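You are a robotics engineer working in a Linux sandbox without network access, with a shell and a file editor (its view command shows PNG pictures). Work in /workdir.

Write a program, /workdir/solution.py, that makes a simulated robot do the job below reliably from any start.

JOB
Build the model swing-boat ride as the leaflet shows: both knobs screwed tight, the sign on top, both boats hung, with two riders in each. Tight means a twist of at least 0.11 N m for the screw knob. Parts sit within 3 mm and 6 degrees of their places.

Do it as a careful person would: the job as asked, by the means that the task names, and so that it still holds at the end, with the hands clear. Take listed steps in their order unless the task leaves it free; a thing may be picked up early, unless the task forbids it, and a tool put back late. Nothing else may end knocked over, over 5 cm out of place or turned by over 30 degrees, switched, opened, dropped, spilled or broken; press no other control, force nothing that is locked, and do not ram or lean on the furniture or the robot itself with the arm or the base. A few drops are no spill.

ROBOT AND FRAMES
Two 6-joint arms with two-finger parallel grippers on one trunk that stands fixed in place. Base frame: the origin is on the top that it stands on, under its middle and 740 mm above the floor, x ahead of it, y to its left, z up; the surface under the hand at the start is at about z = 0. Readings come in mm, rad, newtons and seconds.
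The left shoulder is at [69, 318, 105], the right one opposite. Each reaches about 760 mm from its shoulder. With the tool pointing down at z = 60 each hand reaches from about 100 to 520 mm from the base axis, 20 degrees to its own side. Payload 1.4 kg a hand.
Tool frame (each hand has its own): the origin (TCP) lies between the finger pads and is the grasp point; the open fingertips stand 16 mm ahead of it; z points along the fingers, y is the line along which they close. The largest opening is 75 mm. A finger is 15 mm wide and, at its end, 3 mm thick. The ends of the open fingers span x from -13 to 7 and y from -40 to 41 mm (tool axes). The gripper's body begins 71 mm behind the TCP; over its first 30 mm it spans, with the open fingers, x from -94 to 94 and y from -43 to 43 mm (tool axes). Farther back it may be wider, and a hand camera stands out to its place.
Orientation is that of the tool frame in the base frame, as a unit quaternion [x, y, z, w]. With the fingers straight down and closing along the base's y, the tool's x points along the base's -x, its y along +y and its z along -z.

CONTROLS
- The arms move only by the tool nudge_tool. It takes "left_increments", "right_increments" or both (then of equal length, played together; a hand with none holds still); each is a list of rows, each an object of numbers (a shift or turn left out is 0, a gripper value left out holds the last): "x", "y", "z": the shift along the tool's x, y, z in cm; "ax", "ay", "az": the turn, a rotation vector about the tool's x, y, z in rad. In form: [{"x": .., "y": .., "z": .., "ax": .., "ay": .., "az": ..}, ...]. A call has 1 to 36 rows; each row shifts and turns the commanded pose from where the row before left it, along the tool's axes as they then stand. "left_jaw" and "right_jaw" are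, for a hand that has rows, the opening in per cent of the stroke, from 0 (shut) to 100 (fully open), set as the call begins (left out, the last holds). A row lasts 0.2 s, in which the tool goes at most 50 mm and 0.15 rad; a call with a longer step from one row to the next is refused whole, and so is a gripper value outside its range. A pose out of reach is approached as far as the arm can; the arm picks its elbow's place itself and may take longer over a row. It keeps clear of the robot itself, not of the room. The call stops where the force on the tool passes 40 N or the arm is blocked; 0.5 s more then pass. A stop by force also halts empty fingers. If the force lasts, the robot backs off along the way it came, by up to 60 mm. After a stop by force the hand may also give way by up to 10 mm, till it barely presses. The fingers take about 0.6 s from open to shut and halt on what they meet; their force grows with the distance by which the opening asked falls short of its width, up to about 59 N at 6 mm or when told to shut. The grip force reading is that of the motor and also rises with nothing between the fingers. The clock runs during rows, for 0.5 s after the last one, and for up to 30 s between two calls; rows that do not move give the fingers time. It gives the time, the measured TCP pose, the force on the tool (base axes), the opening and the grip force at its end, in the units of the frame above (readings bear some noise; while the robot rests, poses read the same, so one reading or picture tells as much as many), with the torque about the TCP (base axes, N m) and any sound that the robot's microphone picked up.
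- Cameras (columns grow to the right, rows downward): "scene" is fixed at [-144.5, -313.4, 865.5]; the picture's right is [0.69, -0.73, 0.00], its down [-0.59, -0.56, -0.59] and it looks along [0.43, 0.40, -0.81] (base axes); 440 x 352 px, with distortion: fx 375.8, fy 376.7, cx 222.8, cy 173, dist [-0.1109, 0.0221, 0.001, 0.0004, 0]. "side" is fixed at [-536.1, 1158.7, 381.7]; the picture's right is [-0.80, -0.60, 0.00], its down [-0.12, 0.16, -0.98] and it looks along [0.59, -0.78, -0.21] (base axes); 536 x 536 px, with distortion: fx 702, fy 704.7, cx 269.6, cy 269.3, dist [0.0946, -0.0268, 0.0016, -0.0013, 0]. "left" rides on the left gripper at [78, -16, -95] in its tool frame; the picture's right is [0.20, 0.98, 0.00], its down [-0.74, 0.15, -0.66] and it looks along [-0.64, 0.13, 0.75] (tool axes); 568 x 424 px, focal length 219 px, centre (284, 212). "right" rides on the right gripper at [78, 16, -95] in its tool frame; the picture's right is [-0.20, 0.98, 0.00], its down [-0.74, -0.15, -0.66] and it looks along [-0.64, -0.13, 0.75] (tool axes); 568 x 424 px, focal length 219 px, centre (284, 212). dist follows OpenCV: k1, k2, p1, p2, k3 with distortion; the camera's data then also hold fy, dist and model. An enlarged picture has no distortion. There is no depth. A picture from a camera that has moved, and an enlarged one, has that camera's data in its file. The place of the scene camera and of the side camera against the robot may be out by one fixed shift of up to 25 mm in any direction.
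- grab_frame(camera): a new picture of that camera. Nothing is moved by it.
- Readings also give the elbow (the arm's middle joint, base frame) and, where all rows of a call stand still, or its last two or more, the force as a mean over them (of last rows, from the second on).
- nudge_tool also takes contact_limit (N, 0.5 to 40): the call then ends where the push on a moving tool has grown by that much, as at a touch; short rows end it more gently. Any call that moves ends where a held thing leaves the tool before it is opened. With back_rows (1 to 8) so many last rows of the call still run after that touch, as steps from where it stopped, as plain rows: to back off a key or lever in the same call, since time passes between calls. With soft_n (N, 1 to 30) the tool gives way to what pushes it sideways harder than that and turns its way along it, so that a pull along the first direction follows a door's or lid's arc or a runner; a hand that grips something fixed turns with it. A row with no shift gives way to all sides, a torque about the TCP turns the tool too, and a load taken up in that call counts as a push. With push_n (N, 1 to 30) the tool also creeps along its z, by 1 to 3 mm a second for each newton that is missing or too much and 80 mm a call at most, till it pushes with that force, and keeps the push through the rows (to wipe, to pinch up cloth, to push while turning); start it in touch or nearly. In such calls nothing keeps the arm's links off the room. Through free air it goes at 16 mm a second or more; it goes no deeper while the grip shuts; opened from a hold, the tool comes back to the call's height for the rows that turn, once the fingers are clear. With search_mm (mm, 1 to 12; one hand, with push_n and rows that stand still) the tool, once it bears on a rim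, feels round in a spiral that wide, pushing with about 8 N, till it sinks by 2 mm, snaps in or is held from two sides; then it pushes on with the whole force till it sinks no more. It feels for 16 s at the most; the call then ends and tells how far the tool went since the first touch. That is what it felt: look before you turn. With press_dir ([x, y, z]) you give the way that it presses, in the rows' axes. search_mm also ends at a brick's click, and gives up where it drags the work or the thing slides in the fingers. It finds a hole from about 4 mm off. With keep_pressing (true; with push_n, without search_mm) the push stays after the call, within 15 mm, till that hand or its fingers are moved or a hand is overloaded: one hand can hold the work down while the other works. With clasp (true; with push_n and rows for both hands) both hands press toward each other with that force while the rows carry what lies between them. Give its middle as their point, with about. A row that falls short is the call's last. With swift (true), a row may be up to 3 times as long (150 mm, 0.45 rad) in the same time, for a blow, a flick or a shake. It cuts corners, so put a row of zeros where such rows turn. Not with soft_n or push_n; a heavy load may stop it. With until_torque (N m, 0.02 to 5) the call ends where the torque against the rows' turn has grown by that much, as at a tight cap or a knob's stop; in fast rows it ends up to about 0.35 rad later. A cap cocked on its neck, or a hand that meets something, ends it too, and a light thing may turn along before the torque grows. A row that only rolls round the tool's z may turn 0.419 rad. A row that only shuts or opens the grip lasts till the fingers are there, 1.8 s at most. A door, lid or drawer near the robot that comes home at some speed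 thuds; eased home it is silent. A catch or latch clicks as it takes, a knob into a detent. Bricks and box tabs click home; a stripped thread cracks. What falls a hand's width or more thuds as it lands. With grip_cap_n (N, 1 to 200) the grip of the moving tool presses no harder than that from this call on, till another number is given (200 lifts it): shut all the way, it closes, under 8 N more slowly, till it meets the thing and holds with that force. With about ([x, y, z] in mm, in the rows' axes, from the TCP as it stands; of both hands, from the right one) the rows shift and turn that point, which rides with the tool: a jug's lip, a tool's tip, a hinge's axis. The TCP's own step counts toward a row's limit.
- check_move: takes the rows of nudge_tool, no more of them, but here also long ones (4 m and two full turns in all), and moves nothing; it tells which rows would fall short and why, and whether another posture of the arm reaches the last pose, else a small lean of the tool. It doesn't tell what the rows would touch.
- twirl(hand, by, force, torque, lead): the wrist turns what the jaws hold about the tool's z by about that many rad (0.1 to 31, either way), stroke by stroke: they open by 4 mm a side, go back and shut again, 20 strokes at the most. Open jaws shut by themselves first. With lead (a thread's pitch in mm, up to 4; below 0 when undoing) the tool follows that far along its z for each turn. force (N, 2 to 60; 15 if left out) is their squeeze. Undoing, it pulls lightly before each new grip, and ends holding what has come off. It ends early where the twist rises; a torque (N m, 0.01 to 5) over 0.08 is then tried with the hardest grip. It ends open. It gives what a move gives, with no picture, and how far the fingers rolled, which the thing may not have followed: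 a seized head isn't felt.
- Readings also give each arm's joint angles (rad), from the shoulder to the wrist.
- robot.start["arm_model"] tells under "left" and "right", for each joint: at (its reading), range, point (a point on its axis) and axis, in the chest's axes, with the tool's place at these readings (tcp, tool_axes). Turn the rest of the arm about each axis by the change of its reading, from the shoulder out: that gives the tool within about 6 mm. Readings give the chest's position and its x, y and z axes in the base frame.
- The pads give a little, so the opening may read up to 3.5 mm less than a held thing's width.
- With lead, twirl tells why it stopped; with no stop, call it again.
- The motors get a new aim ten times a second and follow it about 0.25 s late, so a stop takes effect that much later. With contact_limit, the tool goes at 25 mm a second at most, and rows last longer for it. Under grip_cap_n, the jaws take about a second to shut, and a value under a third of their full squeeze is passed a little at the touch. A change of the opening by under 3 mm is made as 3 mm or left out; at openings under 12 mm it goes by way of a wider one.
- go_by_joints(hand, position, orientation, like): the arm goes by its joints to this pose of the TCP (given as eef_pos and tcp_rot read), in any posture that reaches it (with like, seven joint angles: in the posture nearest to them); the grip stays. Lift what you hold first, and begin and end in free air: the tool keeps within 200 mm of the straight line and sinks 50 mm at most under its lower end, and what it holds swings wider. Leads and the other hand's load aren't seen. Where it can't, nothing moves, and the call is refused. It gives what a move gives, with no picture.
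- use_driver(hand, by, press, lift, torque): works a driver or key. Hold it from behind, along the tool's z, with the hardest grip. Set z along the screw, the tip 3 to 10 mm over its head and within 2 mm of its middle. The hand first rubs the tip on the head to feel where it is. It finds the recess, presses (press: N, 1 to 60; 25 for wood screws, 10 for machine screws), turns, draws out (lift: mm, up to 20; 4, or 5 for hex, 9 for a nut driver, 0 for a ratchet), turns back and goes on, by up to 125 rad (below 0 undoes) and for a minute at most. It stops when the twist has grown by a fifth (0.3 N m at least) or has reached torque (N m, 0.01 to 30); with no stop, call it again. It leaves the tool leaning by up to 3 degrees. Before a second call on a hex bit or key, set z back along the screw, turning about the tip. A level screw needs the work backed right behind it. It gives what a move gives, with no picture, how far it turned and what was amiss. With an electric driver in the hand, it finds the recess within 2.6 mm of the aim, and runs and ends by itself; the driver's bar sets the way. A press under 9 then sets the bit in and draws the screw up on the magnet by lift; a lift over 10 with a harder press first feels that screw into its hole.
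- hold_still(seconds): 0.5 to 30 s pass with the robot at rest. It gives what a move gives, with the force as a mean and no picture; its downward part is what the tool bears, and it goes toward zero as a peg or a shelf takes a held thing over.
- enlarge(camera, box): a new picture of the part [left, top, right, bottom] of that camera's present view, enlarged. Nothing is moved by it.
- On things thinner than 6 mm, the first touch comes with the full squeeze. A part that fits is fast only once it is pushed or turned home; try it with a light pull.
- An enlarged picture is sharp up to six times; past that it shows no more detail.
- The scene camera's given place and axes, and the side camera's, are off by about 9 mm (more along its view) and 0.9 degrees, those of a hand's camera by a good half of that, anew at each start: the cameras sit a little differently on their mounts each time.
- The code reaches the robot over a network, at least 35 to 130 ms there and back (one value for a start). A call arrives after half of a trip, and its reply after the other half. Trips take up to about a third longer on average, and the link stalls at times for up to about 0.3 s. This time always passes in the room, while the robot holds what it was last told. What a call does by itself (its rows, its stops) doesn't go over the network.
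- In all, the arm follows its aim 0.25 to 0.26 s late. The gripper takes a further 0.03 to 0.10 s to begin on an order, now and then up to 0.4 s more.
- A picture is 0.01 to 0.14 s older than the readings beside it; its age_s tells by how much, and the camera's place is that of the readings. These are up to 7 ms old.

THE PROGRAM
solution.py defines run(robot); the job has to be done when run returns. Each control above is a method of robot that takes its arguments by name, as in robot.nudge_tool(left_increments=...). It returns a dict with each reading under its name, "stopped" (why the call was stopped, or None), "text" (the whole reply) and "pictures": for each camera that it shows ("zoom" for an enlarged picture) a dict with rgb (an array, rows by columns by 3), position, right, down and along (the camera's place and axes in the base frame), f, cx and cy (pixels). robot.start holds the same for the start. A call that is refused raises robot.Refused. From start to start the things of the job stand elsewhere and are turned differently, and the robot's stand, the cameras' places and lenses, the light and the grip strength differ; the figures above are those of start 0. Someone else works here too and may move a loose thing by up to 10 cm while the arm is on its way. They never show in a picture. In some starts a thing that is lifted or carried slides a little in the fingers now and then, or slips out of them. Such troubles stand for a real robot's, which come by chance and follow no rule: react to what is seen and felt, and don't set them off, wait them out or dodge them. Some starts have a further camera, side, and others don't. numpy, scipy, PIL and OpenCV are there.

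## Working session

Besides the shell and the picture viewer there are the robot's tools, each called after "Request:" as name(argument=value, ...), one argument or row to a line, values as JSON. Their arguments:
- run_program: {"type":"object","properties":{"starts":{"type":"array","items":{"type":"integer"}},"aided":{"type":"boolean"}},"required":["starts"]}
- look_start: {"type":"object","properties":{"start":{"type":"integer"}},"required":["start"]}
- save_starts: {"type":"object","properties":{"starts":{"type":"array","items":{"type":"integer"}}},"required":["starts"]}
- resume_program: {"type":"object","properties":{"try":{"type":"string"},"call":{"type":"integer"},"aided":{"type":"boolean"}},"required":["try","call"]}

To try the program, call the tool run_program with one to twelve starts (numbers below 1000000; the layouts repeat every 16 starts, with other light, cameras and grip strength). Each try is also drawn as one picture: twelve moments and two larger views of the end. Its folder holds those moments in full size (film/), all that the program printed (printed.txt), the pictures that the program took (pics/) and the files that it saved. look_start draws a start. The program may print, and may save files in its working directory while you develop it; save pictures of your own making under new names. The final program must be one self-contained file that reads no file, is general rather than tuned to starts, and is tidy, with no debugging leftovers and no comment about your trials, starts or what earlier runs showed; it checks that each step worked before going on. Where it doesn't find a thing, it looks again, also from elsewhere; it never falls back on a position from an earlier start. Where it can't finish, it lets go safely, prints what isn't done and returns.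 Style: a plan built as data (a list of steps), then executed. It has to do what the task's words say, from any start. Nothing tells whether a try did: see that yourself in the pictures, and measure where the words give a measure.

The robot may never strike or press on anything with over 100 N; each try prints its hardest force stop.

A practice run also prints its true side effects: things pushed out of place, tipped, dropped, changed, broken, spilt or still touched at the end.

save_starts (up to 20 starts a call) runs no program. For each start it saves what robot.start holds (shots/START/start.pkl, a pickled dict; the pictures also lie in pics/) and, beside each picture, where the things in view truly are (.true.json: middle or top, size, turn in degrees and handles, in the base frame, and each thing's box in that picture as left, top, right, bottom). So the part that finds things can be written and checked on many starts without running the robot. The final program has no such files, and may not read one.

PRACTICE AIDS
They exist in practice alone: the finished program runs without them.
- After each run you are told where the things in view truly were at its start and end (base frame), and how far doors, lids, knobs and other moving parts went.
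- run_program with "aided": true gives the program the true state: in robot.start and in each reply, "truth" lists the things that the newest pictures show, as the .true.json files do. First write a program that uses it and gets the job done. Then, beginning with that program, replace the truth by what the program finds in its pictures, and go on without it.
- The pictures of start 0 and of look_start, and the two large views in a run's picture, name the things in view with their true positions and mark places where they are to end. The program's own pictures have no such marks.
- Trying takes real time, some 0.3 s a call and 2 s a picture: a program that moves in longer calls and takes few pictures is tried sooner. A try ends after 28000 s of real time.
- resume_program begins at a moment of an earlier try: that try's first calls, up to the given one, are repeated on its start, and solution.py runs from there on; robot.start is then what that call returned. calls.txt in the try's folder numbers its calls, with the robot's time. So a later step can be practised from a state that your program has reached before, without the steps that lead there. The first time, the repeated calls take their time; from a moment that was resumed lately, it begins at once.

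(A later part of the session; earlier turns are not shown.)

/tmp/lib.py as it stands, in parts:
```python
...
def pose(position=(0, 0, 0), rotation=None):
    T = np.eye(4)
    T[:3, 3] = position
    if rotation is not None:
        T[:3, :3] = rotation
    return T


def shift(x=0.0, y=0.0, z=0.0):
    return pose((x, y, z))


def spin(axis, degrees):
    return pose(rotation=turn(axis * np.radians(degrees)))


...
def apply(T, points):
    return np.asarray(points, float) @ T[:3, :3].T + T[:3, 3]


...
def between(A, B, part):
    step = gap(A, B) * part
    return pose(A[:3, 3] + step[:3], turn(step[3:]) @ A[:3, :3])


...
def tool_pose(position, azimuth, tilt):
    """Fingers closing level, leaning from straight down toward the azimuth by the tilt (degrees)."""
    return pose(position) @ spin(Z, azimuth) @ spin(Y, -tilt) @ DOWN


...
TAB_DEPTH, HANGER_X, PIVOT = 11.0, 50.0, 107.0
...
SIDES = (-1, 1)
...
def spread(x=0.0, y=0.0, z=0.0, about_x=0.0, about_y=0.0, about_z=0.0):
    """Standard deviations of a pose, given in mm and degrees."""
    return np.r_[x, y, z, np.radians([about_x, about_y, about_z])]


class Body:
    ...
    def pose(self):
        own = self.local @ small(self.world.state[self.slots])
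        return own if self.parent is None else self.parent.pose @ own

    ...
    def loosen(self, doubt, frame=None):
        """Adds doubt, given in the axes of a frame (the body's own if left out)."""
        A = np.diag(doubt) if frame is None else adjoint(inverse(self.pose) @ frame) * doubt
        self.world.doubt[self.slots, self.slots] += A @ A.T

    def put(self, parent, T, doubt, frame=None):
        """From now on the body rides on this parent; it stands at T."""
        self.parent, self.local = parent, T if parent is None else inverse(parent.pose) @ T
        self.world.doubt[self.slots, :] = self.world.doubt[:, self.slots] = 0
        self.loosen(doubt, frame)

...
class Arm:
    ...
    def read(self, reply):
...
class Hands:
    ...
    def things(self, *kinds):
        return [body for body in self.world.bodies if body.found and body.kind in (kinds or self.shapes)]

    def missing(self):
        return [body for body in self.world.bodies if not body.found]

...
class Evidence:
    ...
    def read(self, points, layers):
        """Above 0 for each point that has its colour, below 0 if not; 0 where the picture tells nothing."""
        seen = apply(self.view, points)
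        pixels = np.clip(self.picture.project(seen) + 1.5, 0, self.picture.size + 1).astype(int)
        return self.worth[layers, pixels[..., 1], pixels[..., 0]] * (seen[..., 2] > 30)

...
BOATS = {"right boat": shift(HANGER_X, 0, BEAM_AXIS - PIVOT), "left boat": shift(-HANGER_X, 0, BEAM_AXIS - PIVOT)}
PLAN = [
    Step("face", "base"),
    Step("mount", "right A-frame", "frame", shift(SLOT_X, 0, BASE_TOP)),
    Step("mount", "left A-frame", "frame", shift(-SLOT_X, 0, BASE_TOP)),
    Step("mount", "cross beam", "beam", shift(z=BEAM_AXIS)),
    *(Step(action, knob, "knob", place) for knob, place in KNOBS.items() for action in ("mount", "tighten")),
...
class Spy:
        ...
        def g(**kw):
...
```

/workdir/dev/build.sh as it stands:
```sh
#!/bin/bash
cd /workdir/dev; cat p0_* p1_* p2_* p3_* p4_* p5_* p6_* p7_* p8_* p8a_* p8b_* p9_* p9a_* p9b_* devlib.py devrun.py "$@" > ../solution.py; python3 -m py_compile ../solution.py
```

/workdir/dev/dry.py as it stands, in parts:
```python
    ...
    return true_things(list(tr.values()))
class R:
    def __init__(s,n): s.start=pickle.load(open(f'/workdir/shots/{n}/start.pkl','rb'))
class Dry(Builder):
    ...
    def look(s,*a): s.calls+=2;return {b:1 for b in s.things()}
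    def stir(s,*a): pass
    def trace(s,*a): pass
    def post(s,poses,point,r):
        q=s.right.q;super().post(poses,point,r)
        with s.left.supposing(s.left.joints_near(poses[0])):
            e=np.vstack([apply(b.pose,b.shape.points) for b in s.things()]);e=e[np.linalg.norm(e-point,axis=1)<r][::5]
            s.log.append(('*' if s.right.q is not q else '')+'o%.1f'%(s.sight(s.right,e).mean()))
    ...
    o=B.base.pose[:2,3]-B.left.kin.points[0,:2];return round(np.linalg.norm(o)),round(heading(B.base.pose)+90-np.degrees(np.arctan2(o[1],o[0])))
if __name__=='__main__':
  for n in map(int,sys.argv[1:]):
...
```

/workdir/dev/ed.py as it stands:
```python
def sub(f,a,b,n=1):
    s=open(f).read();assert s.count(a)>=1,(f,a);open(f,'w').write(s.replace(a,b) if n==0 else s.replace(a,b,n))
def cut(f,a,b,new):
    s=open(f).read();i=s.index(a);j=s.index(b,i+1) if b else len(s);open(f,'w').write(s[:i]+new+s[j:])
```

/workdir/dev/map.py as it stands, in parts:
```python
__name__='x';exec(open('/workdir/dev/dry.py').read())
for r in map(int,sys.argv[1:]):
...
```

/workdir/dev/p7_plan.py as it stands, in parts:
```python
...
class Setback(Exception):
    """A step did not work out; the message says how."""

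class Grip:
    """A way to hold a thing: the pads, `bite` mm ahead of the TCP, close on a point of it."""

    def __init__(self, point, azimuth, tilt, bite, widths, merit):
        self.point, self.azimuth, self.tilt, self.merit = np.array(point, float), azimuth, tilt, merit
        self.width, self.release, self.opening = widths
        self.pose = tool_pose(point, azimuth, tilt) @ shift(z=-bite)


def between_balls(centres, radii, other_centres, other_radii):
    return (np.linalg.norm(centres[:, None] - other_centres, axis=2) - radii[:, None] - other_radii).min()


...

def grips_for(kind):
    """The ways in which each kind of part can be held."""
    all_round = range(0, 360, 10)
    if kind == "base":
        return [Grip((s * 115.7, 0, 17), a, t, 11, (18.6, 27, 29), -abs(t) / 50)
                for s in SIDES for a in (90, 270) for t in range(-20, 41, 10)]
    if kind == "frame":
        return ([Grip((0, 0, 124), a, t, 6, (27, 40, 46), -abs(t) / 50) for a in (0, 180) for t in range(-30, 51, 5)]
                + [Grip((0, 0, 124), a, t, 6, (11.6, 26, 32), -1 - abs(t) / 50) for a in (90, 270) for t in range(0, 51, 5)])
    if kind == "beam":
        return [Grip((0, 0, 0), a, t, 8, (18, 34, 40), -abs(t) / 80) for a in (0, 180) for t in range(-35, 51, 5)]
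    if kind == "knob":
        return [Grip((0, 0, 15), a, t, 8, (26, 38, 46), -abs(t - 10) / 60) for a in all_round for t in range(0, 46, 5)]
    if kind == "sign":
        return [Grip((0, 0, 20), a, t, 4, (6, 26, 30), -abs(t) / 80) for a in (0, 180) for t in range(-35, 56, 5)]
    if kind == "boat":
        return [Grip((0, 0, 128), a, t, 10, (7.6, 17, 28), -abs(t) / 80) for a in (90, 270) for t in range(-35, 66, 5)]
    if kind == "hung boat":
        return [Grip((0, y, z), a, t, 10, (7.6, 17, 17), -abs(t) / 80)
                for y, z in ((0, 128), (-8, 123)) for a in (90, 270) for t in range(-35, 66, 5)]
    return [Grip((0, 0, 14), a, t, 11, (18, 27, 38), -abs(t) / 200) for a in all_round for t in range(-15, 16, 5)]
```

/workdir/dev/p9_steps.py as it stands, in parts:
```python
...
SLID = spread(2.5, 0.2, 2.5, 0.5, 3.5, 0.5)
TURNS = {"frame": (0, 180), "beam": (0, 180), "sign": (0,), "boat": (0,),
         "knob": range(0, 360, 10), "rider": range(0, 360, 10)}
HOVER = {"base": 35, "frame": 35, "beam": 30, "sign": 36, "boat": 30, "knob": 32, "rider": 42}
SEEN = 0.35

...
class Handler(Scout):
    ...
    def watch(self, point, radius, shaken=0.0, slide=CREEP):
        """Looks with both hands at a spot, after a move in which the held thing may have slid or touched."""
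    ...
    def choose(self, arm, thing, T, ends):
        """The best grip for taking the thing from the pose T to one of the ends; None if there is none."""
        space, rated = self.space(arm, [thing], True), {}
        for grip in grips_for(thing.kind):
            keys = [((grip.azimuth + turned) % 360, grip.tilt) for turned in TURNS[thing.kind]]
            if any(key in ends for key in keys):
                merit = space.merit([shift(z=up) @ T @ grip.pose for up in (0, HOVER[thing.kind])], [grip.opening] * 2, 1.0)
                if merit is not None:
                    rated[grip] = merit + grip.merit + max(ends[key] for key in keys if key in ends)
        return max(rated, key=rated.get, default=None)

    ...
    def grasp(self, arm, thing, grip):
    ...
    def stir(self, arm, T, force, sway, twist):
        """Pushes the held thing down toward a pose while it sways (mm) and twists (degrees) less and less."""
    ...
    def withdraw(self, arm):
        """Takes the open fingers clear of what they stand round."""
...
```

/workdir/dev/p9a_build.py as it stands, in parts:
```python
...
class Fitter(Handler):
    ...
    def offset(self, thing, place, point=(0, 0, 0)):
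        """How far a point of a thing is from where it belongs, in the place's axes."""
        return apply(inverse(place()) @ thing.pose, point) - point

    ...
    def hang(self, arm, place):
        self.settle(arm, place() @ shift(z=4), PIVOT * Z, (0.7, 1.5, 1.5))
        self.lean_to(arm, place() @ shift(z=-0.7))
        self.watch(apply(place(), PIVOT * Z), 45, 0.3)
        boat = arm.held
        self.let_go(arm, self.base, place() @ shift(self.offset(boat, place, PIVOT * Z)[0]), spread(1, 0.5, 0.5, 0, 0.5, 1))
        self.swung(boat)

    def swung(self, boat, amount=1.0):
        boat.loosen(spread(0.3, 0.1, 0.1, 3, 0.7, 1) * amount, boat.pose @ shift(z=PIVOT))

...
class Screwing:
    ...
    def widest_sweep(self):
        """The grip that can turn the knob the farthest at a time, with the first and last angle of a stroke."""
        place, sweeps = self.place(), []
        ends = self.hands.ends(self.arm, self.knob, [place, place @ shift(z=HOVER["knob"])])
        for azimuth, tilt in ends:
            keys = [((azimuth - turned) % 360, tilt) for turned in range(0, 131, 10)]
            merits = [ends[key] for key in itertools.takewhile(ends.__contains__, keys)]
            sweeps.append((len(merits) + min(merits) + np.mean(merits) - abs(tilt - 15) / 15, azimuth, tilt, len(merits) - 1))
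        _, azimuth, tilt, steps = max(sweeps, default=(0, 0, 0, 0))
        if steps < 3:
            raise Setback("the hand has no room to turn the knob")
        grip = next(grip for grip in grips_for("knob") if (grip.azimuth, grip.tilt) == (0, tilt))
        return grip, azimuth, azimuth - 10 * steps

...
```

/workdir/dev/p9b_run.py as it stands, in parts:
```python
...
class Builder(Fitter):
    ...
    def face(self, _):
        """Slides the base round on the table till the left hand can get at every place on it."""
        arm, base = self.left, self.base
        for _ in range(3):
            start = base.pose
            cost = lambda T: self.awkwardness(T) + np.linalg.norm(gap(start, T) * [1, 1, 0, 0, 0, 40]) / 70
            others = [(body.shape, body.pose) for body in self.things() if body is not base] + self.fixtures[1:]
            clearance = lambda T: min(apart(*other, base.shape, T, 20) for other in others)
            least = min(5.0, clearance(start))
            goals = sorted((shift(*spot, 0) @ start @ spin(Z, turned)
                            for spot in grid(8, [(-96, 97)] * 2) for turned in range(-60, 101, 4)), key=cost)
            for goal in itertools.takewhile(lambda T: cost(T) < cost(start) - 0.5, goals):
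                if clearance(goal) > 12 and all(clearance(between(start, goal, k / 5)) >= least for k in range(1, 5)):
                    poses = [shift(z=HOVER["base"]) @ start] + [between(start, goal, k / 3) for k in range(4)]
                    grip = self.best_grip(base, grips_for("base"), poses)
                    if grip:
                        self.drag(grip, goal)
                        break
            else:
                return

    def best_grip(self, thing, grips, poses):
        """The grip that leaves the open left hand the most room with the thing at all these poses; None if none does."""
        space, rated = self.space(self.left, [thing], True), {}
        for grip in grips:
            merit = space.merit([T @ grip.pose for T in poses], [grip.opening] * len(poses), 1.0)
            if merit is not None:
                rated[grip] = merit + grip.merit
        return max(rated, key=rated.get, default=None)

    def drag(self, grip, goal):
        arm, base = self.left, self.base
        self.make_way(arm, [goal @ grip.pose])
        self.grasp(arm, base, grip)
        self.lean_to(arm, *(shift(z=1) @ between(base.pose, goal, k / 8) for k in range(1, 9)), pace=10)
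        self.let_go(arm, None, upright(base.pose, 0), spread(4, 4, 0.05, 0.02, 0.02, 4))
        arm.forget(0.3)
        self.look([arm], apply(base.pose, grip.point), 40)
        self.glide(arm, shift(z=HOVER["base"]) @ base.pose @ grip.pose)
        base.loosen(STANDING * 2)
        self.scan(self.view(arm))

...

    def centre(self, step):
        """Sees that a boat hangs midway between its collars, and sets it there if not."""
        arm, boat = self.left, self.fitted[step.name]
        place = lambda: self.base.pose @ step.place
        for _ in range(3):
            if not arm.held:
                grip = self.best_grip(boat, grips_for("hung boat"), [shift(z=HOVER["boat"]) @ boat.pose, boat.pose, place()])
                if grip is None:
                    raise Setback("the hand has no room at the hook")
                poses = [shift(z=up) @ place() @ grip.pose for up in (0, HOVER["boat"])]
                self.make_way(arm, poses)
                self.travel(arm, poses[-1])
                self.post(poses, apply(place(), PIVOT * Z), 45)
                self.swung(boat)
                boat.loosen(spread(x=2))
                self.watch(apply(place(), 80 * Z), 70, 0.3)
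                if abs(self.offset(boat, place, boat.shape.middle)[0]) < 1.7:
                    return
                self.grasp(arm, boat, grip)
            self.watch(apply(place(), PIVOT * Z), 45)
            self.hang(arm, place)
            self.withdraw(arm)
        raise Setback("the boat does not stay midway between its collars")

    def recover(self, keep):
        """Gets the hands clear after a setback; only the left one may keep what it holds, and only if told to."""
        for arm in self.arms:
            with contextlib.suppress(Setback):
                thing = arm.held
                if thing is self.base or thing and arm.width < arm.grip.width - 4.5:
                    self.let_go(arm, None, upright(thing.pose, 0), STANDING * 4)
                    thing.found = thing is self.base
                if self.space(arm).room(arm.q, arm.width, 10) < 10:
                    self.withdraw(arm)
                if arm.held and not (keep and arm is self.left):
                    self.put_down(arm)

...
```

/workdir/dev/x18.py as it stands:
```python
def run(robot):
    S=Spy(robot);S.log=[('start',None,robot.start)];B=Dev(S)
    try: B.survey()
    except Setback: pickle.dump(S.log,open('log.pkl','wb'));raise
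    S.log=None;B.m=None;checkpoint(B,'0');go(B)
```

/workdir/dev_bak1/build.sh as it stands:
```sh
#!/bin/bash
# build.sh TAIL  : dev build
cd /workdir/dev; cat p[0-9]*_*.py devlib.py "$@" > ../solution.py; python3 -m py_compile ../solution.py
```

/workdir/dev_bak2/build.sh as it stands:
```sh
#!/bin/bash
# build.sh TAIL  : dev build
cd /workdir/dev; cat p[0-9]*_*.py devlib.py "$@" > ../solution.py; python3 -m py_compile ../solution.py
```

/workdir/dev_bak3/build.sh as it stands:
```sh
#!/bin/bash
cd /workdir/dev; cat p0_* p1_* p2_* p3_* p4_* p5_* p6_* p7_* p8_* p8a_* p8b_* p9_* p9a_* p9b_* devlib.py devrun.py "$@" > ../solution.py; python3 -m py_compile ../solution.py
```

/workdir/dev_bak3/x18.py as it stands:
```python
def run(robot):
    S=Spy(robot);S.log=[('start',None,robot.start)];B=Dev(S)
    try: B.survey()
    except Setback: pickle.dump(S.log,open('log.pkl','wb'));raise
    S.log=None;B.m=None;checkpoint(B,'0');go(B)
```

```bash
cd /workdir/dev; python3 - <<'EOF'
from ed import *
cut('p7_plan.py',"class Grip:","def between_balls",'''# A family of grips: the point of the thing that the pads close on, `bite` mm ahead of the TCP; the tool's azimuths and
# tilts; the thing's width there, the openings for letting go and for taking; the height to come from; and a merit.
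Hold = collections.namedtuple("Hold", "point azimuths tilts bite width release opening hover merit", defaults=[0])
ALL_ROUND = range(0, 360, 10)
HOLDS = {
    "base": [Hold((side * 115.7, 0, 17), (90, 270), range(-20, 41, 10), 11, 18.6, 27, 29, 35) for side in SIDES],
    "frame": [Hold((0, 0, 124), (0, 180), range(-30, 51, 5), 6, 27, 40, 46, 35),
              Hold((0, 0, 124), (90, 270), range(0, 51, 5), 6, 11.6, 26, 32, 35, -1)],
    "beam": [Hold((0, 0, 0), (0, 180), range(-35, 51, 5), 8, 18, 34, 40, 30)],
    "knob": [Hold((0, 0, 15), ALL_ROUND, range(0, 46, 5), 8, 26, 38, 46, 32)],
    "sign": [Hold((0, 0, 20), (0, 180), range(-35, 56, 5), 4, 6, 26, 30, 36)],
    "boat": [Hold((0, 0, 128), (90, 270), range(-35, 66, 5), 10, 7.6, 17, 28, 30)],
    "hung boat": [Hold(point, (90, 270), range(-35, 66, 5), 10, 7.6, 17, 17, 18) for point in ((0, 0, 128), (0, -8, 123))],
    "rider": [Hold((0, 0, 14), ALL_ROUND, range(-15, 16, 5), 11, 18, 27, 38, 42)],
}


class Grip:
    """One way to hold a thing; pose is the tool's in the thing's axes."""

    def __init__(self, hold, azimuth, tilt):
        self.point, self.azimuth, self.tilt = np.array(hold.point, float), azimuth, tilt
        self.width, self.release, self.opening, self.hover = hold.width, hold.release, hold.opening, hold.hover
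        self.pose = tool_pose(hold.point, azimuth, tilt) @ shift(z=-hold.bite)
        self.merit = hold.merit - abs(tilt) / 70


def grips_for(kind):
    return [Grip(hold, azimuth, tilt) for hold in HOLDS[kind] for azimuth in hold.azimuths for tilt in hold.tilts]


''')
cut('p7_plan.py','''

def grips_for(kind):
    """The ways''',None,'')
sub('p9_steps.py','HOVER = {"base": 35, "frame": 35, "beam": 30, "sign": 36, "boat": 30, "knob": 32, "rider": 42}\n','')
sub('p9_steps.py','HOVER[thing.kind]','grip.hover',0)
sub('p9_steps.py','''"knob": range(0, 360, 10), "rider": range(0, 360, 10)}''','''"knob": ALL_ROUND, "rider": ALL_ROUND}''')
sub('p9_steps.py','''"boat": (0,),
         "knob"''','''"boat": (0,), "knob"''')
sub('p9a_build.py','''place, sweeps = self.place(), []''','''place, (hold,), sweeps = self.place(), HOLDS["knob"], []''')
sub('p9a_build.py','''shift(z=HOVER["knob"])])''','''shift(z=hold.hover)])''')
sub('p9a_build.py','HOVER["knob"]','self.grip.hover',0)
sub('p9a_build.py','''        grip = next(grip for grip in grips_for("knob") if (grip.azimuth, grip.tilt) == (0, tilt))
        return grip, azimuth''','''        return Grip(hold, 0, tilt), azimuth''')
sub('p9b_run.py','''poses = [shift(z=HOVER["base"]) @ start] + [between(start, goal, k / 3) for k in range(4)]
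                    grip = self.best_grip(base, grips_for("base"), poses)''','''grip = self.best_grip(base, "base", [between(start, goal, k / 3) for k in range(4)])''')
sub('p9b_run.py','HOVER["base"]','grip.hover')
cut('p9b_run.py',"    def best_grip(self","    def drag(self",'''    def best_grip(self, thing, kind, poses):
        """The grip that leaves the open left hand the most room with the thing at all these poses; None if none does."""
        space, rated = self.space(self.left, [thing], True), {}
        for grip in grips_for(kind):
            passed = [shift(z=grip.hover) @ poses[0], *poses]
            merit = space.merit([T @ grip.pose for T in passed], [grip.opening] * len(passed), 1.0)
            if merit is not None:
                rated[grip] = merit + grip.merit
        return max(rated, key=rated.get, default=None)

''')
cut('p9b_run.py',"    def centre(self","    def recover(self",'''    def centre(self, step):
        """Sees that a boat hangs midway between its collars, and sets it there if not."""
        arm, boat = self.left, self.fitted[step.name]
        place = lambda: self.base.pose @ step.place
        pivot = lambda: apply(place(), PIVOT * Z)
        if not arm.held:
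            self.post([arm.pose], pivot(), 45)
            self.swung(boat)
            boat.loosen(spread(x=2))
            self.watch(pivot(), 70, 0.3)
            if abs(self.offset(boat, place, boat.shape.middle)[0]) < 1.8:
                return
            grip = self.best_grip(boat, "hung boat", [boat.pose, place()])
            if grip is None:
                raise Setback("the hand has no room at the hook")
            self.grasp(arm, boat, grip)
        self.post([arm.pose], pivot(), 45)
        self.watch(pivot(), 45)
        self.hang(arm, place)
        self.withdraw(arm)
        self.watch(pivot(), 70, 0.3)
        if abs(self.offset(boat, place, boat.shape.middle)[0]) > 2.2:
            raise Setback("the boat does not stay midway between its collars")

''')
s=open('dry.py').read()
s=s.replace("    def stir(s,*a): pass","    def stir(s,*a): pass\n    def centre(s,st):\n        b=s.fitted[st.name];b.local=b.local@shift(OFF);super().centre(st)")
s=s.replace("class R:","OFF=float(os.environ.get('OFF',0))\nclass R:")
open('dry.py','w').write(s)
EOF
./build.sh x18.py; export OMP_NUM_THREADS=1; (OFF=3.5 python3 dry.py 1 3 8 > /tmp/a.txt 2>&1 & OFF=-3.5 python3 dry.py 1 3 15 > /tmp/b.txt 2>&1; wait); cat /tmp/a.txt /tmp/b.txt | rev | cut -c1-160 | rev
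```

```text
bash: rev: command not found
bash: rev: command not found
```

```bash
cat /tmp/a.txt /tmp/b.txt | sed 's/.*Lrid/Lrid/'; cat /tmp/a.txt | head -2
```

```text
Lrid/t-5 parkr *o0.3 | *o0.6 Lboa/t-35[320. 224.] parkr *o0.4 !limit4 | *o0.4 FAIL left boat: the hand has no room at the hook 509 27
Lrid/t-15 parkr *o0.2 | *o0.5 Lboa/t-35[342. 127.] parkr *o0.4 | *o0.2 FAIL left boat: the hand has no room at the hook 509 31
Lrid/t-10 parkr *o0.3 | *o0.5 Lboa/t-35[317. 138.] parkr *o0.4 | *o0.2 FAIL left boat: the hand has no room at the hook 513 32
Lrid/t-5 parkr *o0.3 | *o0.6 FAIL right boat: the hand has no room at the hook 477 26
Lrid/t-15 parkr *o0.2 | *o0.5 FAIL right boat: the hand has no room at the hook 477 29
Lrid/t-5 parkr *o0.3 | *o0.5 FAIL right boat: the hand has no room at the hook 597 33
1 (216, 17) (225, 55) moved 11 36 Lbas/t0 | Lfra/t30 *o0.6 | Lfra/t30w o0.3 | Lbea/t25 *o0.5 | Lkno/t20 parkr *o0.4 | sw110t35 parkr *o0.6 | Lkno/t35 *o0.3 | sw60t35 o0.4 | Lsig/t30 parkr *o0.5 | Lboa/t45[350.  55.] parkr *o0.3 | Lboa/t35[350. -45.] parkr *o0.4 !limit4 | Lrid/t0 parkr *o0.3 | Lrid/t0 parkr *o0.3 | Lrid/t0 parkr *o0.3 | Lrid/t-5 parkr *o0.3 | *o0.6 Lboa/t-35[320. 224.] parkr *o0.4 !limit4 | *o0.4 FAIL left boat: the hand has no room at the hook 509 27
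3 (293, 25) (286, 54) moved 8 28 Lbas/t0 | Lfra/t35 *o0.5 | Lfra/t35 *o0.5 | Lbea/t20 *o0.6 | Lkno/t25 o0.4 | sw120t45 parkr *o0.6 | Lkno/t30 *o0.3 | sw100t40 *o0.5 | Lsig/t25 parkr *o0.5 | Lboa/t45[400. -45.] parkr *o0.4 | Lboa/t65[ 400. -145.] parkr *o0.4 | Lrid/t0 parkr *o0.4 | Lrid/t-5 parkr *o0.3 | Lrid/t-5 parkr *o0.4 | Lrid/t-15 parkr *o0.2 | *o0.5 Lboa/t-35[342. 127.] parkr *o0.4 | *o0.2 FAIL left boat: the hand has no room at the hook 509 31
```

```bash
cd /workdir/dev; python3 - <<'EOF'
from ed import *
sub('p7_plan.py','''[Hold(point, (90, 270), range(-35, 66, 5), 10, 7.6, 17, 17, 18) for point in ((0, 0, 128), (0, -8, 123))],''','''[Hold((0, y, z), (90, 270), range(-50, 66, 5), 12, 7.6, 17, 17, 18) for y, z in ((0, 129), (-12, 122))],''')
EOF
cat > h1.py <<'EOF'
exec(open('/workdir/dev/dry.py').read().split("if __name__")[0])
B=Dry(3)
for b in B.things():
    if b.kind not in('base','board'): b.found=False
def mk(kind,T):
    b=next(b for b in B.missing() if b.kind==kind);b.found=True;b.put(B.base,B.base.pose@T,spread());return b
F={st.name:mk(st.kind,(BOATS[st.on] if st.on!='base' else np.eye(4))@st.place) for st in PLAN if st.action=='mount'}
for r in (215,250,290,320):
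  for phi in (38,45,55):
    az=-38;B.base.local=shift(*B.left.kin.points[0,:2])@spin(Z,az)@shift(r)@spin(Z,phi-90);out=[]
    for name in BOATS:
        for off in (-4,4):
            b=F[name];b.local=BOATS[name]@shift(off);g=B.best_grip(b,'hung boat',[b.pose,B.base.pose@BOATS[name]]);b.local=BOATS[name]
            out.append(g and (int(g.point[1]),g.azimuth,g.tilt))
    print(r,phi,out)
EOF
python3 h1.py
```

```text
215 38 [(-12, 90, 50), (-12, 90, 65), (-12, 90, 60), (-12, 90, 50)]
215 45 [(-12, 90, 50), (-12, 270, -40), (-12, 90, 50), (-12, 90, 50)]
215 55 [None, (0, 90, 40), None, None]
250 38 [(-12, 90, 50), (-12, 270, -35), (-12, 90, 65), (-12, 90, 50)]
250 45 [(-12, 90, 50), (-12, 270, -40), (-12, 90, 65), (-12, 90, 50)]
250 55 [(-12, 90, 50), (-12, 270, -40), (-12, 90, 50), (-12, 90, 50)]
290 38 [(-12, 90, 50), (-12, 90, 65), (-12, 90, 65), (-12, 90, 50)]
290 45 [(-12, 90, 50), (-12, 270, -30), (-12, 90, 65), (-12, 90, 50)]
290 55 [(-12, 90, 55), (-12, 270, -45), (-12, 90, 65), (-12, 90, 50)]
320 38 [(-12, 90, 50), (-12, 90, 65), (-12, 90, 65), (-12, 90, 50)]
320 45 [(-12, 90, 50), (-12, 270, -40), (-12, 90, 65), (-12, 90, 50)]
320 55 [(-12, 90, 50), (-12, 270, -40), (-12, 270, -40), (-12, 90, 50)]
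```

```bash
cd /workdir/dev; ./build.sh x18.py
```

```text
(no output)
```

Request:
run_program(
  starts=[1,2,13,12],
  aided=true,
)

```text
start 1: the program ran to its end; ended at 1825 s after 1132 calls; force stops 0; side effects: none; picture: runs/046_start1/film.png
truly, at the start (base frame, mm): ride base middle [274.0, 270.0, 11.0], turned -81.0 degrees; a-frame middle [329.0, 589.0, 91.0], turned -87.0 degrees; a-frame middle [334.0, 490.0, 91.0], turned -87.0 degrees; cross beam middle [146.0, 550.0, 34.0], turned -87.0 degrees; swing boat middle [350.0, 55.0, 88.0], turned -90.0 degrees; swing boat middle [350.0, -45.0, 88.0], turned -90.0 degrees; rider doll middle [180.0, 70.0, 39.0], turned -90.0 degrees; rider doll middle [180.0, 15.0, 39.0], turned -90.0 degrees; rider doll middle [180.0, -40.0, 39.0], turned -90.0 degrees; rider doll middle [180.0, -95.0, 39.0], turned -90.0 degrees; ride sign middle [245.0, -15.0, 33.0], turned -90.0 degrees; screw knob middle [214.0, 584.0, 34.0], turned -87.0 degrees; screw knob middle [219.0, 484.0, 34.0], turned -87.0 degrees; swing-boat ride leaflet middle [545.0, 254.0, 133.0], turned -91.0 degrees; frame board middle [256.0, 556.0, 14.0], turned -87.0 degrees; boat board middle [280.0, -15.0, 10.0], turned -90.0 degrees
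truly, at the end (base frame, mm): ride base middle [289.0, 275.0, 11.0], turned -54.0 degrees; a-frame middle [230.0, 356.0, 93.0], turned -54.0 degrees; a-frame middle [349.0, 195.0, 93.0], turned 126.0 degrees; cross beam middle [290.0, 276.0, 163.0], turned 127.0 degrees; swing boat middle [261.0, 316.0, 124.0], turned -53.0 degrees; swing boat middle [320.0, 235.0, 124.0], turned -53.0 degrees; rider doll middle [342.0, 252.0, 85.0], turned 123.0 degrees; rider doll middle [297.0, 218.0, 86.0], turned -43.0 degrees; rider doll middle [285.0, 334.0, 86.0], turned 121.0 degrees; rider doll middle [238.0, 298.0, 85.0], turned -32.0 degrees; ride sign middle [290.0, 276.0, 181.0], turned -53.0 degrees; screw knob middle [230.0, 356.0, 183.0], turned -47.0 degrees; screw knob middle [349.0, 195.0, 183.0], turned -126.0 degrees; frame board middle [256.0, 556.0, 14.0], turned -87.0 degrees
truly, parts that move: brown carton front bottom flap turns from 90 (shut) to 0 (open) degrees: 0 at the start, 0 to 0 on the way, 0 at the end
right boat: the boat can't be brought to its place as it is held
   recover at 853
right boat: the boat can't be brought to its place as it is held
   recover at 853
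DONE [] 1132 calls 1069 s

start 2: the program ran to its end; ended at 1787 s after 1111 calls; force stops 0; side effects: none; picture: runs/046_start2/film.png
truly, at the start (base frame, mm): ride base middle [336.0, 77.0, 11.0], turned -89.0 degrees; a-frame middle [380.0, 386.0, 91.0], turned -93.0 degrees; a-frame middle [375.0, 286.0, 91.0], turned -93.0 degrees; cross beam middle [194.0, 365.0, 34.0], turned -93.0 degrees; swing boat middle [395.0, -138.0, 88.0], turned -87.0 degrees; swing boat middle [401.0, -238.0, 88.0], turned -87.0 degrees; rider doll middle [224.0, -133.0, 39.0], turned -87.0 degrees; rider doll middle [227.0, -188.0, 39.0], turned -87.0 degrees; rider doll middle [231.0, -243.0, 39.0], turned -87.0 degrees; rider doll middle [234.0, -298.0, 39.0], turned -87.0 degrees; ride sign middle [294.0, -214.0, 33.0], turned -87.0 degrees; screw knob middle [265.0, 392.0, 34.0], turned -93.0 degrees; screw knob middle [260.0, 292.0, 34.0], turned -93.0 degrees; boat board middle [329.0, -212.0, 10.0], turned -87.0 degrees; frame board middle [304.0, 360.0, 14.0], turned -93.0 degrees; swing-boat ride leaflet middle [612.0, 62.0, 133.0], turned -91.0 degrees
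truly, at the end (base frame, mm): ride base middle [281.0, 97.0, 11.0], turned -82.0 degrees; a-frame middle [267.0, 196.0, 93.0], turned 97.0 degrees; a-frame middle [295.0, -2.0, 93.0], turned -82.0 degrees; cross beam middle [281.0, 96.0, 163.0], turned 98.0 degrees; swing boat middle [288.0, 47.0, 124.0], turned -82.0 degrees; swing boat middle [273.0, 146.0, 124.0], turned -83.0 degrees; rider doll middle [317.0, 52.0, 85.0], turned -124.0 degrees; rider doll middle [259.0, 42.0, 85.0], turned 91.0 degrees; rider doll middle [301.0, 150.0, 85.0], turned -136.0 degrees; rider doll middle [244.0, 142.0, 86.0], turned 82.0 degrees; ride sign middle [282.0, 96.0, 181.0], turned -82.0 degrees; screw knob middle [267.0, 196.0, 183.0], turned -48.0 degrees; screw knob middle [295.0, -2.0, 183.0], turned -111.0 degrees; boat board middle [329.0, -212.0, 10.0], turned -87.0 degrees; frame board middle [304.0, 360.0, 14.0], turned -93.0 degrees
right boat: the boat can't be brought to its place as it is held
   recover at 690
right boat: the boat can't be brought to its place as it is held
   recover at 690
left boat: the boat is not where it was
   recover at 778
DONE [] 1111 calls 1050 s

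start 13: the program ran to its end; ended at 1729 s after 1044 calls; force stops 0; side effects: none; picture: runs/046_start13/film.png
truly, at the start (base frame, mm): ride base middle [272.0, 217.0, 11.0], turned -113.0 degrees; a-frame middle [355.0, 548.0, 91.0], turned -95.0 degrees; a-frame middle [346.0, 448.0, 91.0], turned -95.0 degrees; cross beam middle [168.0, 534.0, 34.0], turned -95.0 degrees; swing boat middle [350.0, 5.0, 88.0], turned -90.0 degrees; swing boat middle [350.0, -95.0, 88.0], turned -90.0 degrees; rider doll middle [180.0, 20.0, 39.0], turned -90.0 degrees; rider doll middle [180.0, -35.0, 39.0], turned -90.0 degrees; rider doll middle [180.0, -90.0, 39.0], turned -90.0 degrees; rider doll middle [180.0, -145.0, 39.0], turned -90.0 degrees; ride sign middle [245.0, -65.0, 33.0], turned -90.0 degrees; screw knob middle [240.0, 558.0, 34.0], turned -95.0 degrees; screw knob middle [232.0, 458.0, 34.0], turned -95.0 degrees; swing-boat ride leaflet middle [554.0, 228.0, 133.0], turned -87.0 degrees; frame board middle [277.0, 524.0, 14.0], turned -95.0 degrees; boat board middle [280.0, -65.0, 10.0], turned -90.0 degrees
truly, at the end (base frame, mm): ride base middle [278.0, 215.0, 11.0], turned -65.0 degrees; a-frame middle [236.0, 306.0, 93.0], turned -66.0 degrees; a-frame middle [319.0, 124.0, 93.0], turned 115.0 degrees; cross beam middle [279.0, 215.0, 163.0], turned 115.0 degrees; swing boat middle [300.0, 169.0, 124.0], turned -65.0 degrees; swing boat middle [258.0, 259.0, 124.0], turned -65.0 degrees; rider doll middle [326.0, 182.0, 85.0], turned 112.0 degrees; rider doll middle [273.0, 158.0, 86.0], turned -60.0 degrees; rider doll middle [285.0, 272.0, 85.0], turned 131.0 degrees; rider doll middle [233.0, 248.0, 85.0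], turned -44.0 degrees; ride sign middle [279.0, 216.0, 181.0], turned -65.0 degrees; screw knob middle [236.0, 306.0, 183.0], turned 164.0 degrees; screw knob middle [319.0, 124.0, 183.0], turned 109.0 degrees; frame board middle [277.0, 524.0, 14.0], turned -95.0 degrees
DONE [] 1044 calls 999 s

start 12: the program ran to its end; ended at 1929 s after 1197 calls; force stops 0; side effects: none; picture: runs/046_start12/film.png
truly, at the start (base frame, mm): ride base middle [329.0, 139.0, 11.0], turned -96.0 degrees; a-frame middle [392.0, 474.0, 91.0], turned -81.0 degrees; a-frame middle [406.0, 376.0, 91.0], turned -81.0 degrees; cross beam middle [213.0, 417.0, 34.0], turned -81.0 degrees; swing boat middle [397.0, -86.0, 88.0], turned -89.0 degrees; swing boat middle [399.0, -186.0, 88.0], turned -89.0 degrees; rider doll middle [227.0, -75.0, 39.0], turned -89.0 degrees; rider doll middle [228.0, -130.0, 39.0], turned -89.0 degrees; rider doll middle [229.0, -185.0, 39.0], turned -89.0 degrees; rider doll middle [231.0, -240.0, 39.0], turned -89.0 degrees; ride sign middle [294.0, -158.0, 33.0], turned -89.0 degrees; screw knob middle [278.0, 457.0, 34.0], turned -81.0 degrees; screw knob middle [293.0, 359.0, 34.0], turned -81.0 degrees; boat board middle [329.0, -158.0, 10.0], turned -89.0 degrees; frame board middle [322.0, 434.0, 14.0], turned -81.0 degrees; swing-boat ride leaflet middle [598.0, 91.0, 133.0], turned -92.0 degrees
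truly, at the end (base frame, mm): ride base middle [304.0, 151.0, 11.0], turned -73.0 degrees; a-frame middle [274.0, 247.0, 93.0], turned 106.0 degrees; a-frame middle [333.0, 55.0, 93.0], turned -73.0 degrees; cross beam middle [304.0, 151.0, 163.0], turned 107.0 degrees; swing boat middle [318.0, 105.0, 124.0], turned -73.0 degrees; swing boat middle [289.0, 198.0, 124.0], turned -73.0 degrees; rider doll middle [346.0, 113.0, 85.0], turned 97.0 degrees; rider doll middle [290.0, 96.0, 86.0], turned 74.0 degrees; rider doll middle [316.0, 206.0, 85.0], turned -153.0 degrees; rider doll middle [261.0, 189.0, 86.0], turned 45.0 degrees; ride sign middle [304.0, 152.0, 181.0], turned -73.0 degrees; screw knob middle [274.0, 247.0, 183.0], turned -37.0 degrees; screw knob middle [333.0, 55.0, 183.0], turned -101.0 degrees; frame board middle [322.0, 434.0, 14.0], turned -81.0 degrees; boat board middle [329.0, -158.0, 10.0], turned -89.0 degrees
   # 824 STOPPED stopped in row 6 (right hand): the held thing left the tool; the commanded pose is now the measured one
left boat: the right arm stopped: stopped in row 6 (right hand): the held thing left the tool; the commanded pose is now the measured one
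   recover at 824
DONE [] 1197 calls 1152 s
```

```bash
cd /workdir; awk '/STEP left boat/,/STEP far/' runs/046_start12/notes.txt | head -40 | cut -c1-150; for s in 1 2; do echo; awk '/STEP right boat/,/STEP far/' runs/046_start$s/notes.txt | head -32 | cut -c1-150; done
```

```text
STEP left boat 811 807
  grasp 811 right boat [ 383. -201.   20.] 90 20 7.6
    815 bas100 boa100 boa90 
    816 boa100 boa84 
    818 boa100 boa81 
    821 bas100 boa100 boa87 
  width 7.1
  RECOVER 824
    829 bas98 boa95 boa97 fra74 fra79 bea74 boa80 kno84 rid77 rid77 sig92 
    832 bas100 boa99 boa78 
  grasp 832 right boat [ 381. -202.   20.] 90 20 7.6
    836 bas100 boa100 boa94 
    837 boa100 boa82 
    839 boa99 boa82 
    842 bas100 boa100 boa87 
  width 7.1
    846 bas100 boa100 boa*72 true-est [ 0.3 -0.5 -0.3] tilt 0
    850 bas98 boa100 fra69 boa*67 rid87 true-est [ 1.  -0.2  0.3] tilt 1
    852 boa100 boa*60 true-est [0.3 0.3 0.5] tilt 1
    857 bas90 boa98 fra74 bea96 boa87 kno100 rid92 
  grasp 857 left boat [ 320. -120.   20.] 90 60 7.6
    863 boa93 boa69 kno0 
    864 boa66 
    867 boa24 
    868 bas95 boa96 bea50 boa54 kno19 
    870 boa12 
    871 bas100 boa99 bea71 boa47 kno23 
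  width 7.3
    875 bas100 boa88 bea100 boa*59 kno10 true-est [-0.3  0.3  0.7] tilt 0
    880 boa91 fra100 bea60 boa*43 kno69 sig53 true-est [-0.5 -0.4 -0.8] tilt 2
    883 bas91 boa88 boa87 fra92 fra86 bea77 boa79 boa*58 kno64 kno68 sig90 true-est [-0.6  0.1 -0.8] tilt 2
    887 boa98 fra86 bea70 boa43 boa*65 kno61 sig61 true-est [-0.3  0.4 -1. ] tilt 1
    891 boa97 fra100 fra81 bea65 boa48 boa*60 kno74 kno62 sig37 true-est [-0.2  0.1 -0.3] tilt 1
    898 boa99 fra79 bea69 boa*69 kno60 sig52 true-est [-0.2  0.   0.2] tilt 1
      off 898 [ 0.8 -0.7  1.1]
    904 boa94 fra87 fra85 bea69 boa69 boa69 kno72 kno70 sig50 
      off 904 [ 1.1 -0.6  0.3]
  accept 904 0.69 true-est [-0.4 -0.2 -0. ] tilt 0
STEP far rider of the right boat 904 863
STEP left boat 1185 1141

STEP right boat 836 814
  grasp 836 left boat [337.  72.  20.] 90 35 7.6
    842 bas81 boa98 fra74 bea69 boa89 boa78 kno77 
    843 boa100 boa66 
    845 boa29 
    846 bas73 boa97 fra75 bea85 boa85 boa72 kno55 
    848 boa30 
    849 bas76 boa99 fra76 bea82 boa79 boa71 kno61 
  width 7.2
    853 bas83 boa97 fra75 bea79 boa87 boa*81 kno81 true-est [ 0.3  3.1 -2. ] tilt 0
  RECOVER 853
  RECOVER 853
    857 boa99 boa*68 rid78 rid91 true-est [1.9 3.3 1.4] tilt 0
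    859 boa88 boa*54 true-est [1.6 2.4 1.7] tilt 0
    864 boa98 boa82 rid83 rid92 
  grasp 864 left boat [341. -28.  20.] 90 35 7.6
    868 bas89 boa98 fra65 boa88 
    869 boa100 boa97 
    873 bas90 boa99 fra64 boa77 
    876 boa63 
  width 7.2
    879 boa99 boa*92 true-est [0.3 3.4 0.7] tilt 0
    884 boa97 fra74 bea93 boa*76 kno98 sig99 true-est [-0.2  1.5 -0.9] tilt 1
    887 bas98 boa97 boa100 fra76 fra88 bea87 boa*76 kno81 sig95 true-est [-0.3  1.  -1. ] tilt 1
    891 bas99 boa93 fra89 fra54 bea89 boa*71 kno89 kno93 sig83 true-est [ 0.   0.8 -0.2] tilt 0
    895 bas99 boa93 fra79 fra78 bea80 boa*81 kno80 kno89 sig80 true-est [-0.4  1.  -0.4] tilt 1
    902 bas100 boa97 fra93 bea68 boa*74 kno65 sig79 true-est [0.4 0.9 0.7] tilt 1
      off 902 [ 0.9  0.2 -0.4]
    908 bas99 boa97 fra83 fra76 bea83 boa82 kno88 kno94 sig86 
      off 908 [0.9 0.1 0. ]
  accept 908 0.82 true-est [-0.3  1.5  0.3] tilt 1
STEP left boat 908 860

STEP right boat 672 673
  grasp 672 left boat [ 380. -157.   20.] 90 65 7.6
    678 boa47 boa19 
    679 boa59 
    681 boa33 
    682 boa36 boa30 
    684 boa8 
    685 boa100 boa40 boa26 
  width 7.4
    690 boa*51 boa20 true-est [-1.6  0.2 -1. ] tilt 1
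  RECOVER 690
  RECOVER 690
    694 boa96 boa*78 boa44 rid71 rid69 rid68 rid76 true-est [-0.6  1.5  2.3] tilt 1
    696 boa95 boa*72 boa41 rid64 rid69 rid70 rid73 true-est [-0.1  1.1  2.4] tilt 1
    701 boa100 boa89 boa61 rid79 rid73 rid83 rid84 
  grasp 701 left boat [ 61. -77.  -0.] 90 40 7.6
    705 boa97 boa77 boa64 rid74 rid71 rid74 rid76 
    706 boa99 boa81 rid70 rid74 
    708 boa99 boa98 rid68 rid71 
    711 boa94 boa84 boa55 rid65 rid65 rid60 rid65 
  width 7.4
    715 boa96 boa*71 boa71 rid75 rid74 rid80 rid75 true-est [1.2 1.7 1.9] tilt 0
    721 bea88 boa*52 kno94 sig96 true-est [ 0.6 -0.7 -0.7] tilt 7
    724 bas71 boa99 boa90 fra77 fra69 bea75 boa*62 boa87 kno84 sig90 true-est [ 0.7 -0.2  0. ] tilt 7
    728 bas53 boa100 boa89 fra64 fra62 bea60 boa*47 kno53 kno70 sig79 true-est [-1.6  0.4 -0.6] tilt 1
    732 boa76 fra79 bea62 boa*68 kno62 sig73 fra89 true-est [ 0.1  1.  -0.3] tilt 1
    738 bas74 boa98 boa95 fra69 fra84 bea60 boa*71 kno64 kno71 sig48 true-est [0.4 0.  0.2] tilt 1
      off 738 [0.2 0.3 0.1]
    744 bas63 boa98 boa95 fra72 fra69 bea70 boa60 boa98 kno78 kno85 sig84 
      off 744 [-0.1  0.1  0.1]
  accept 744 0.6 true-est [0.4 0.  0.2] tilt 1
STEP left boat 744 724
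```

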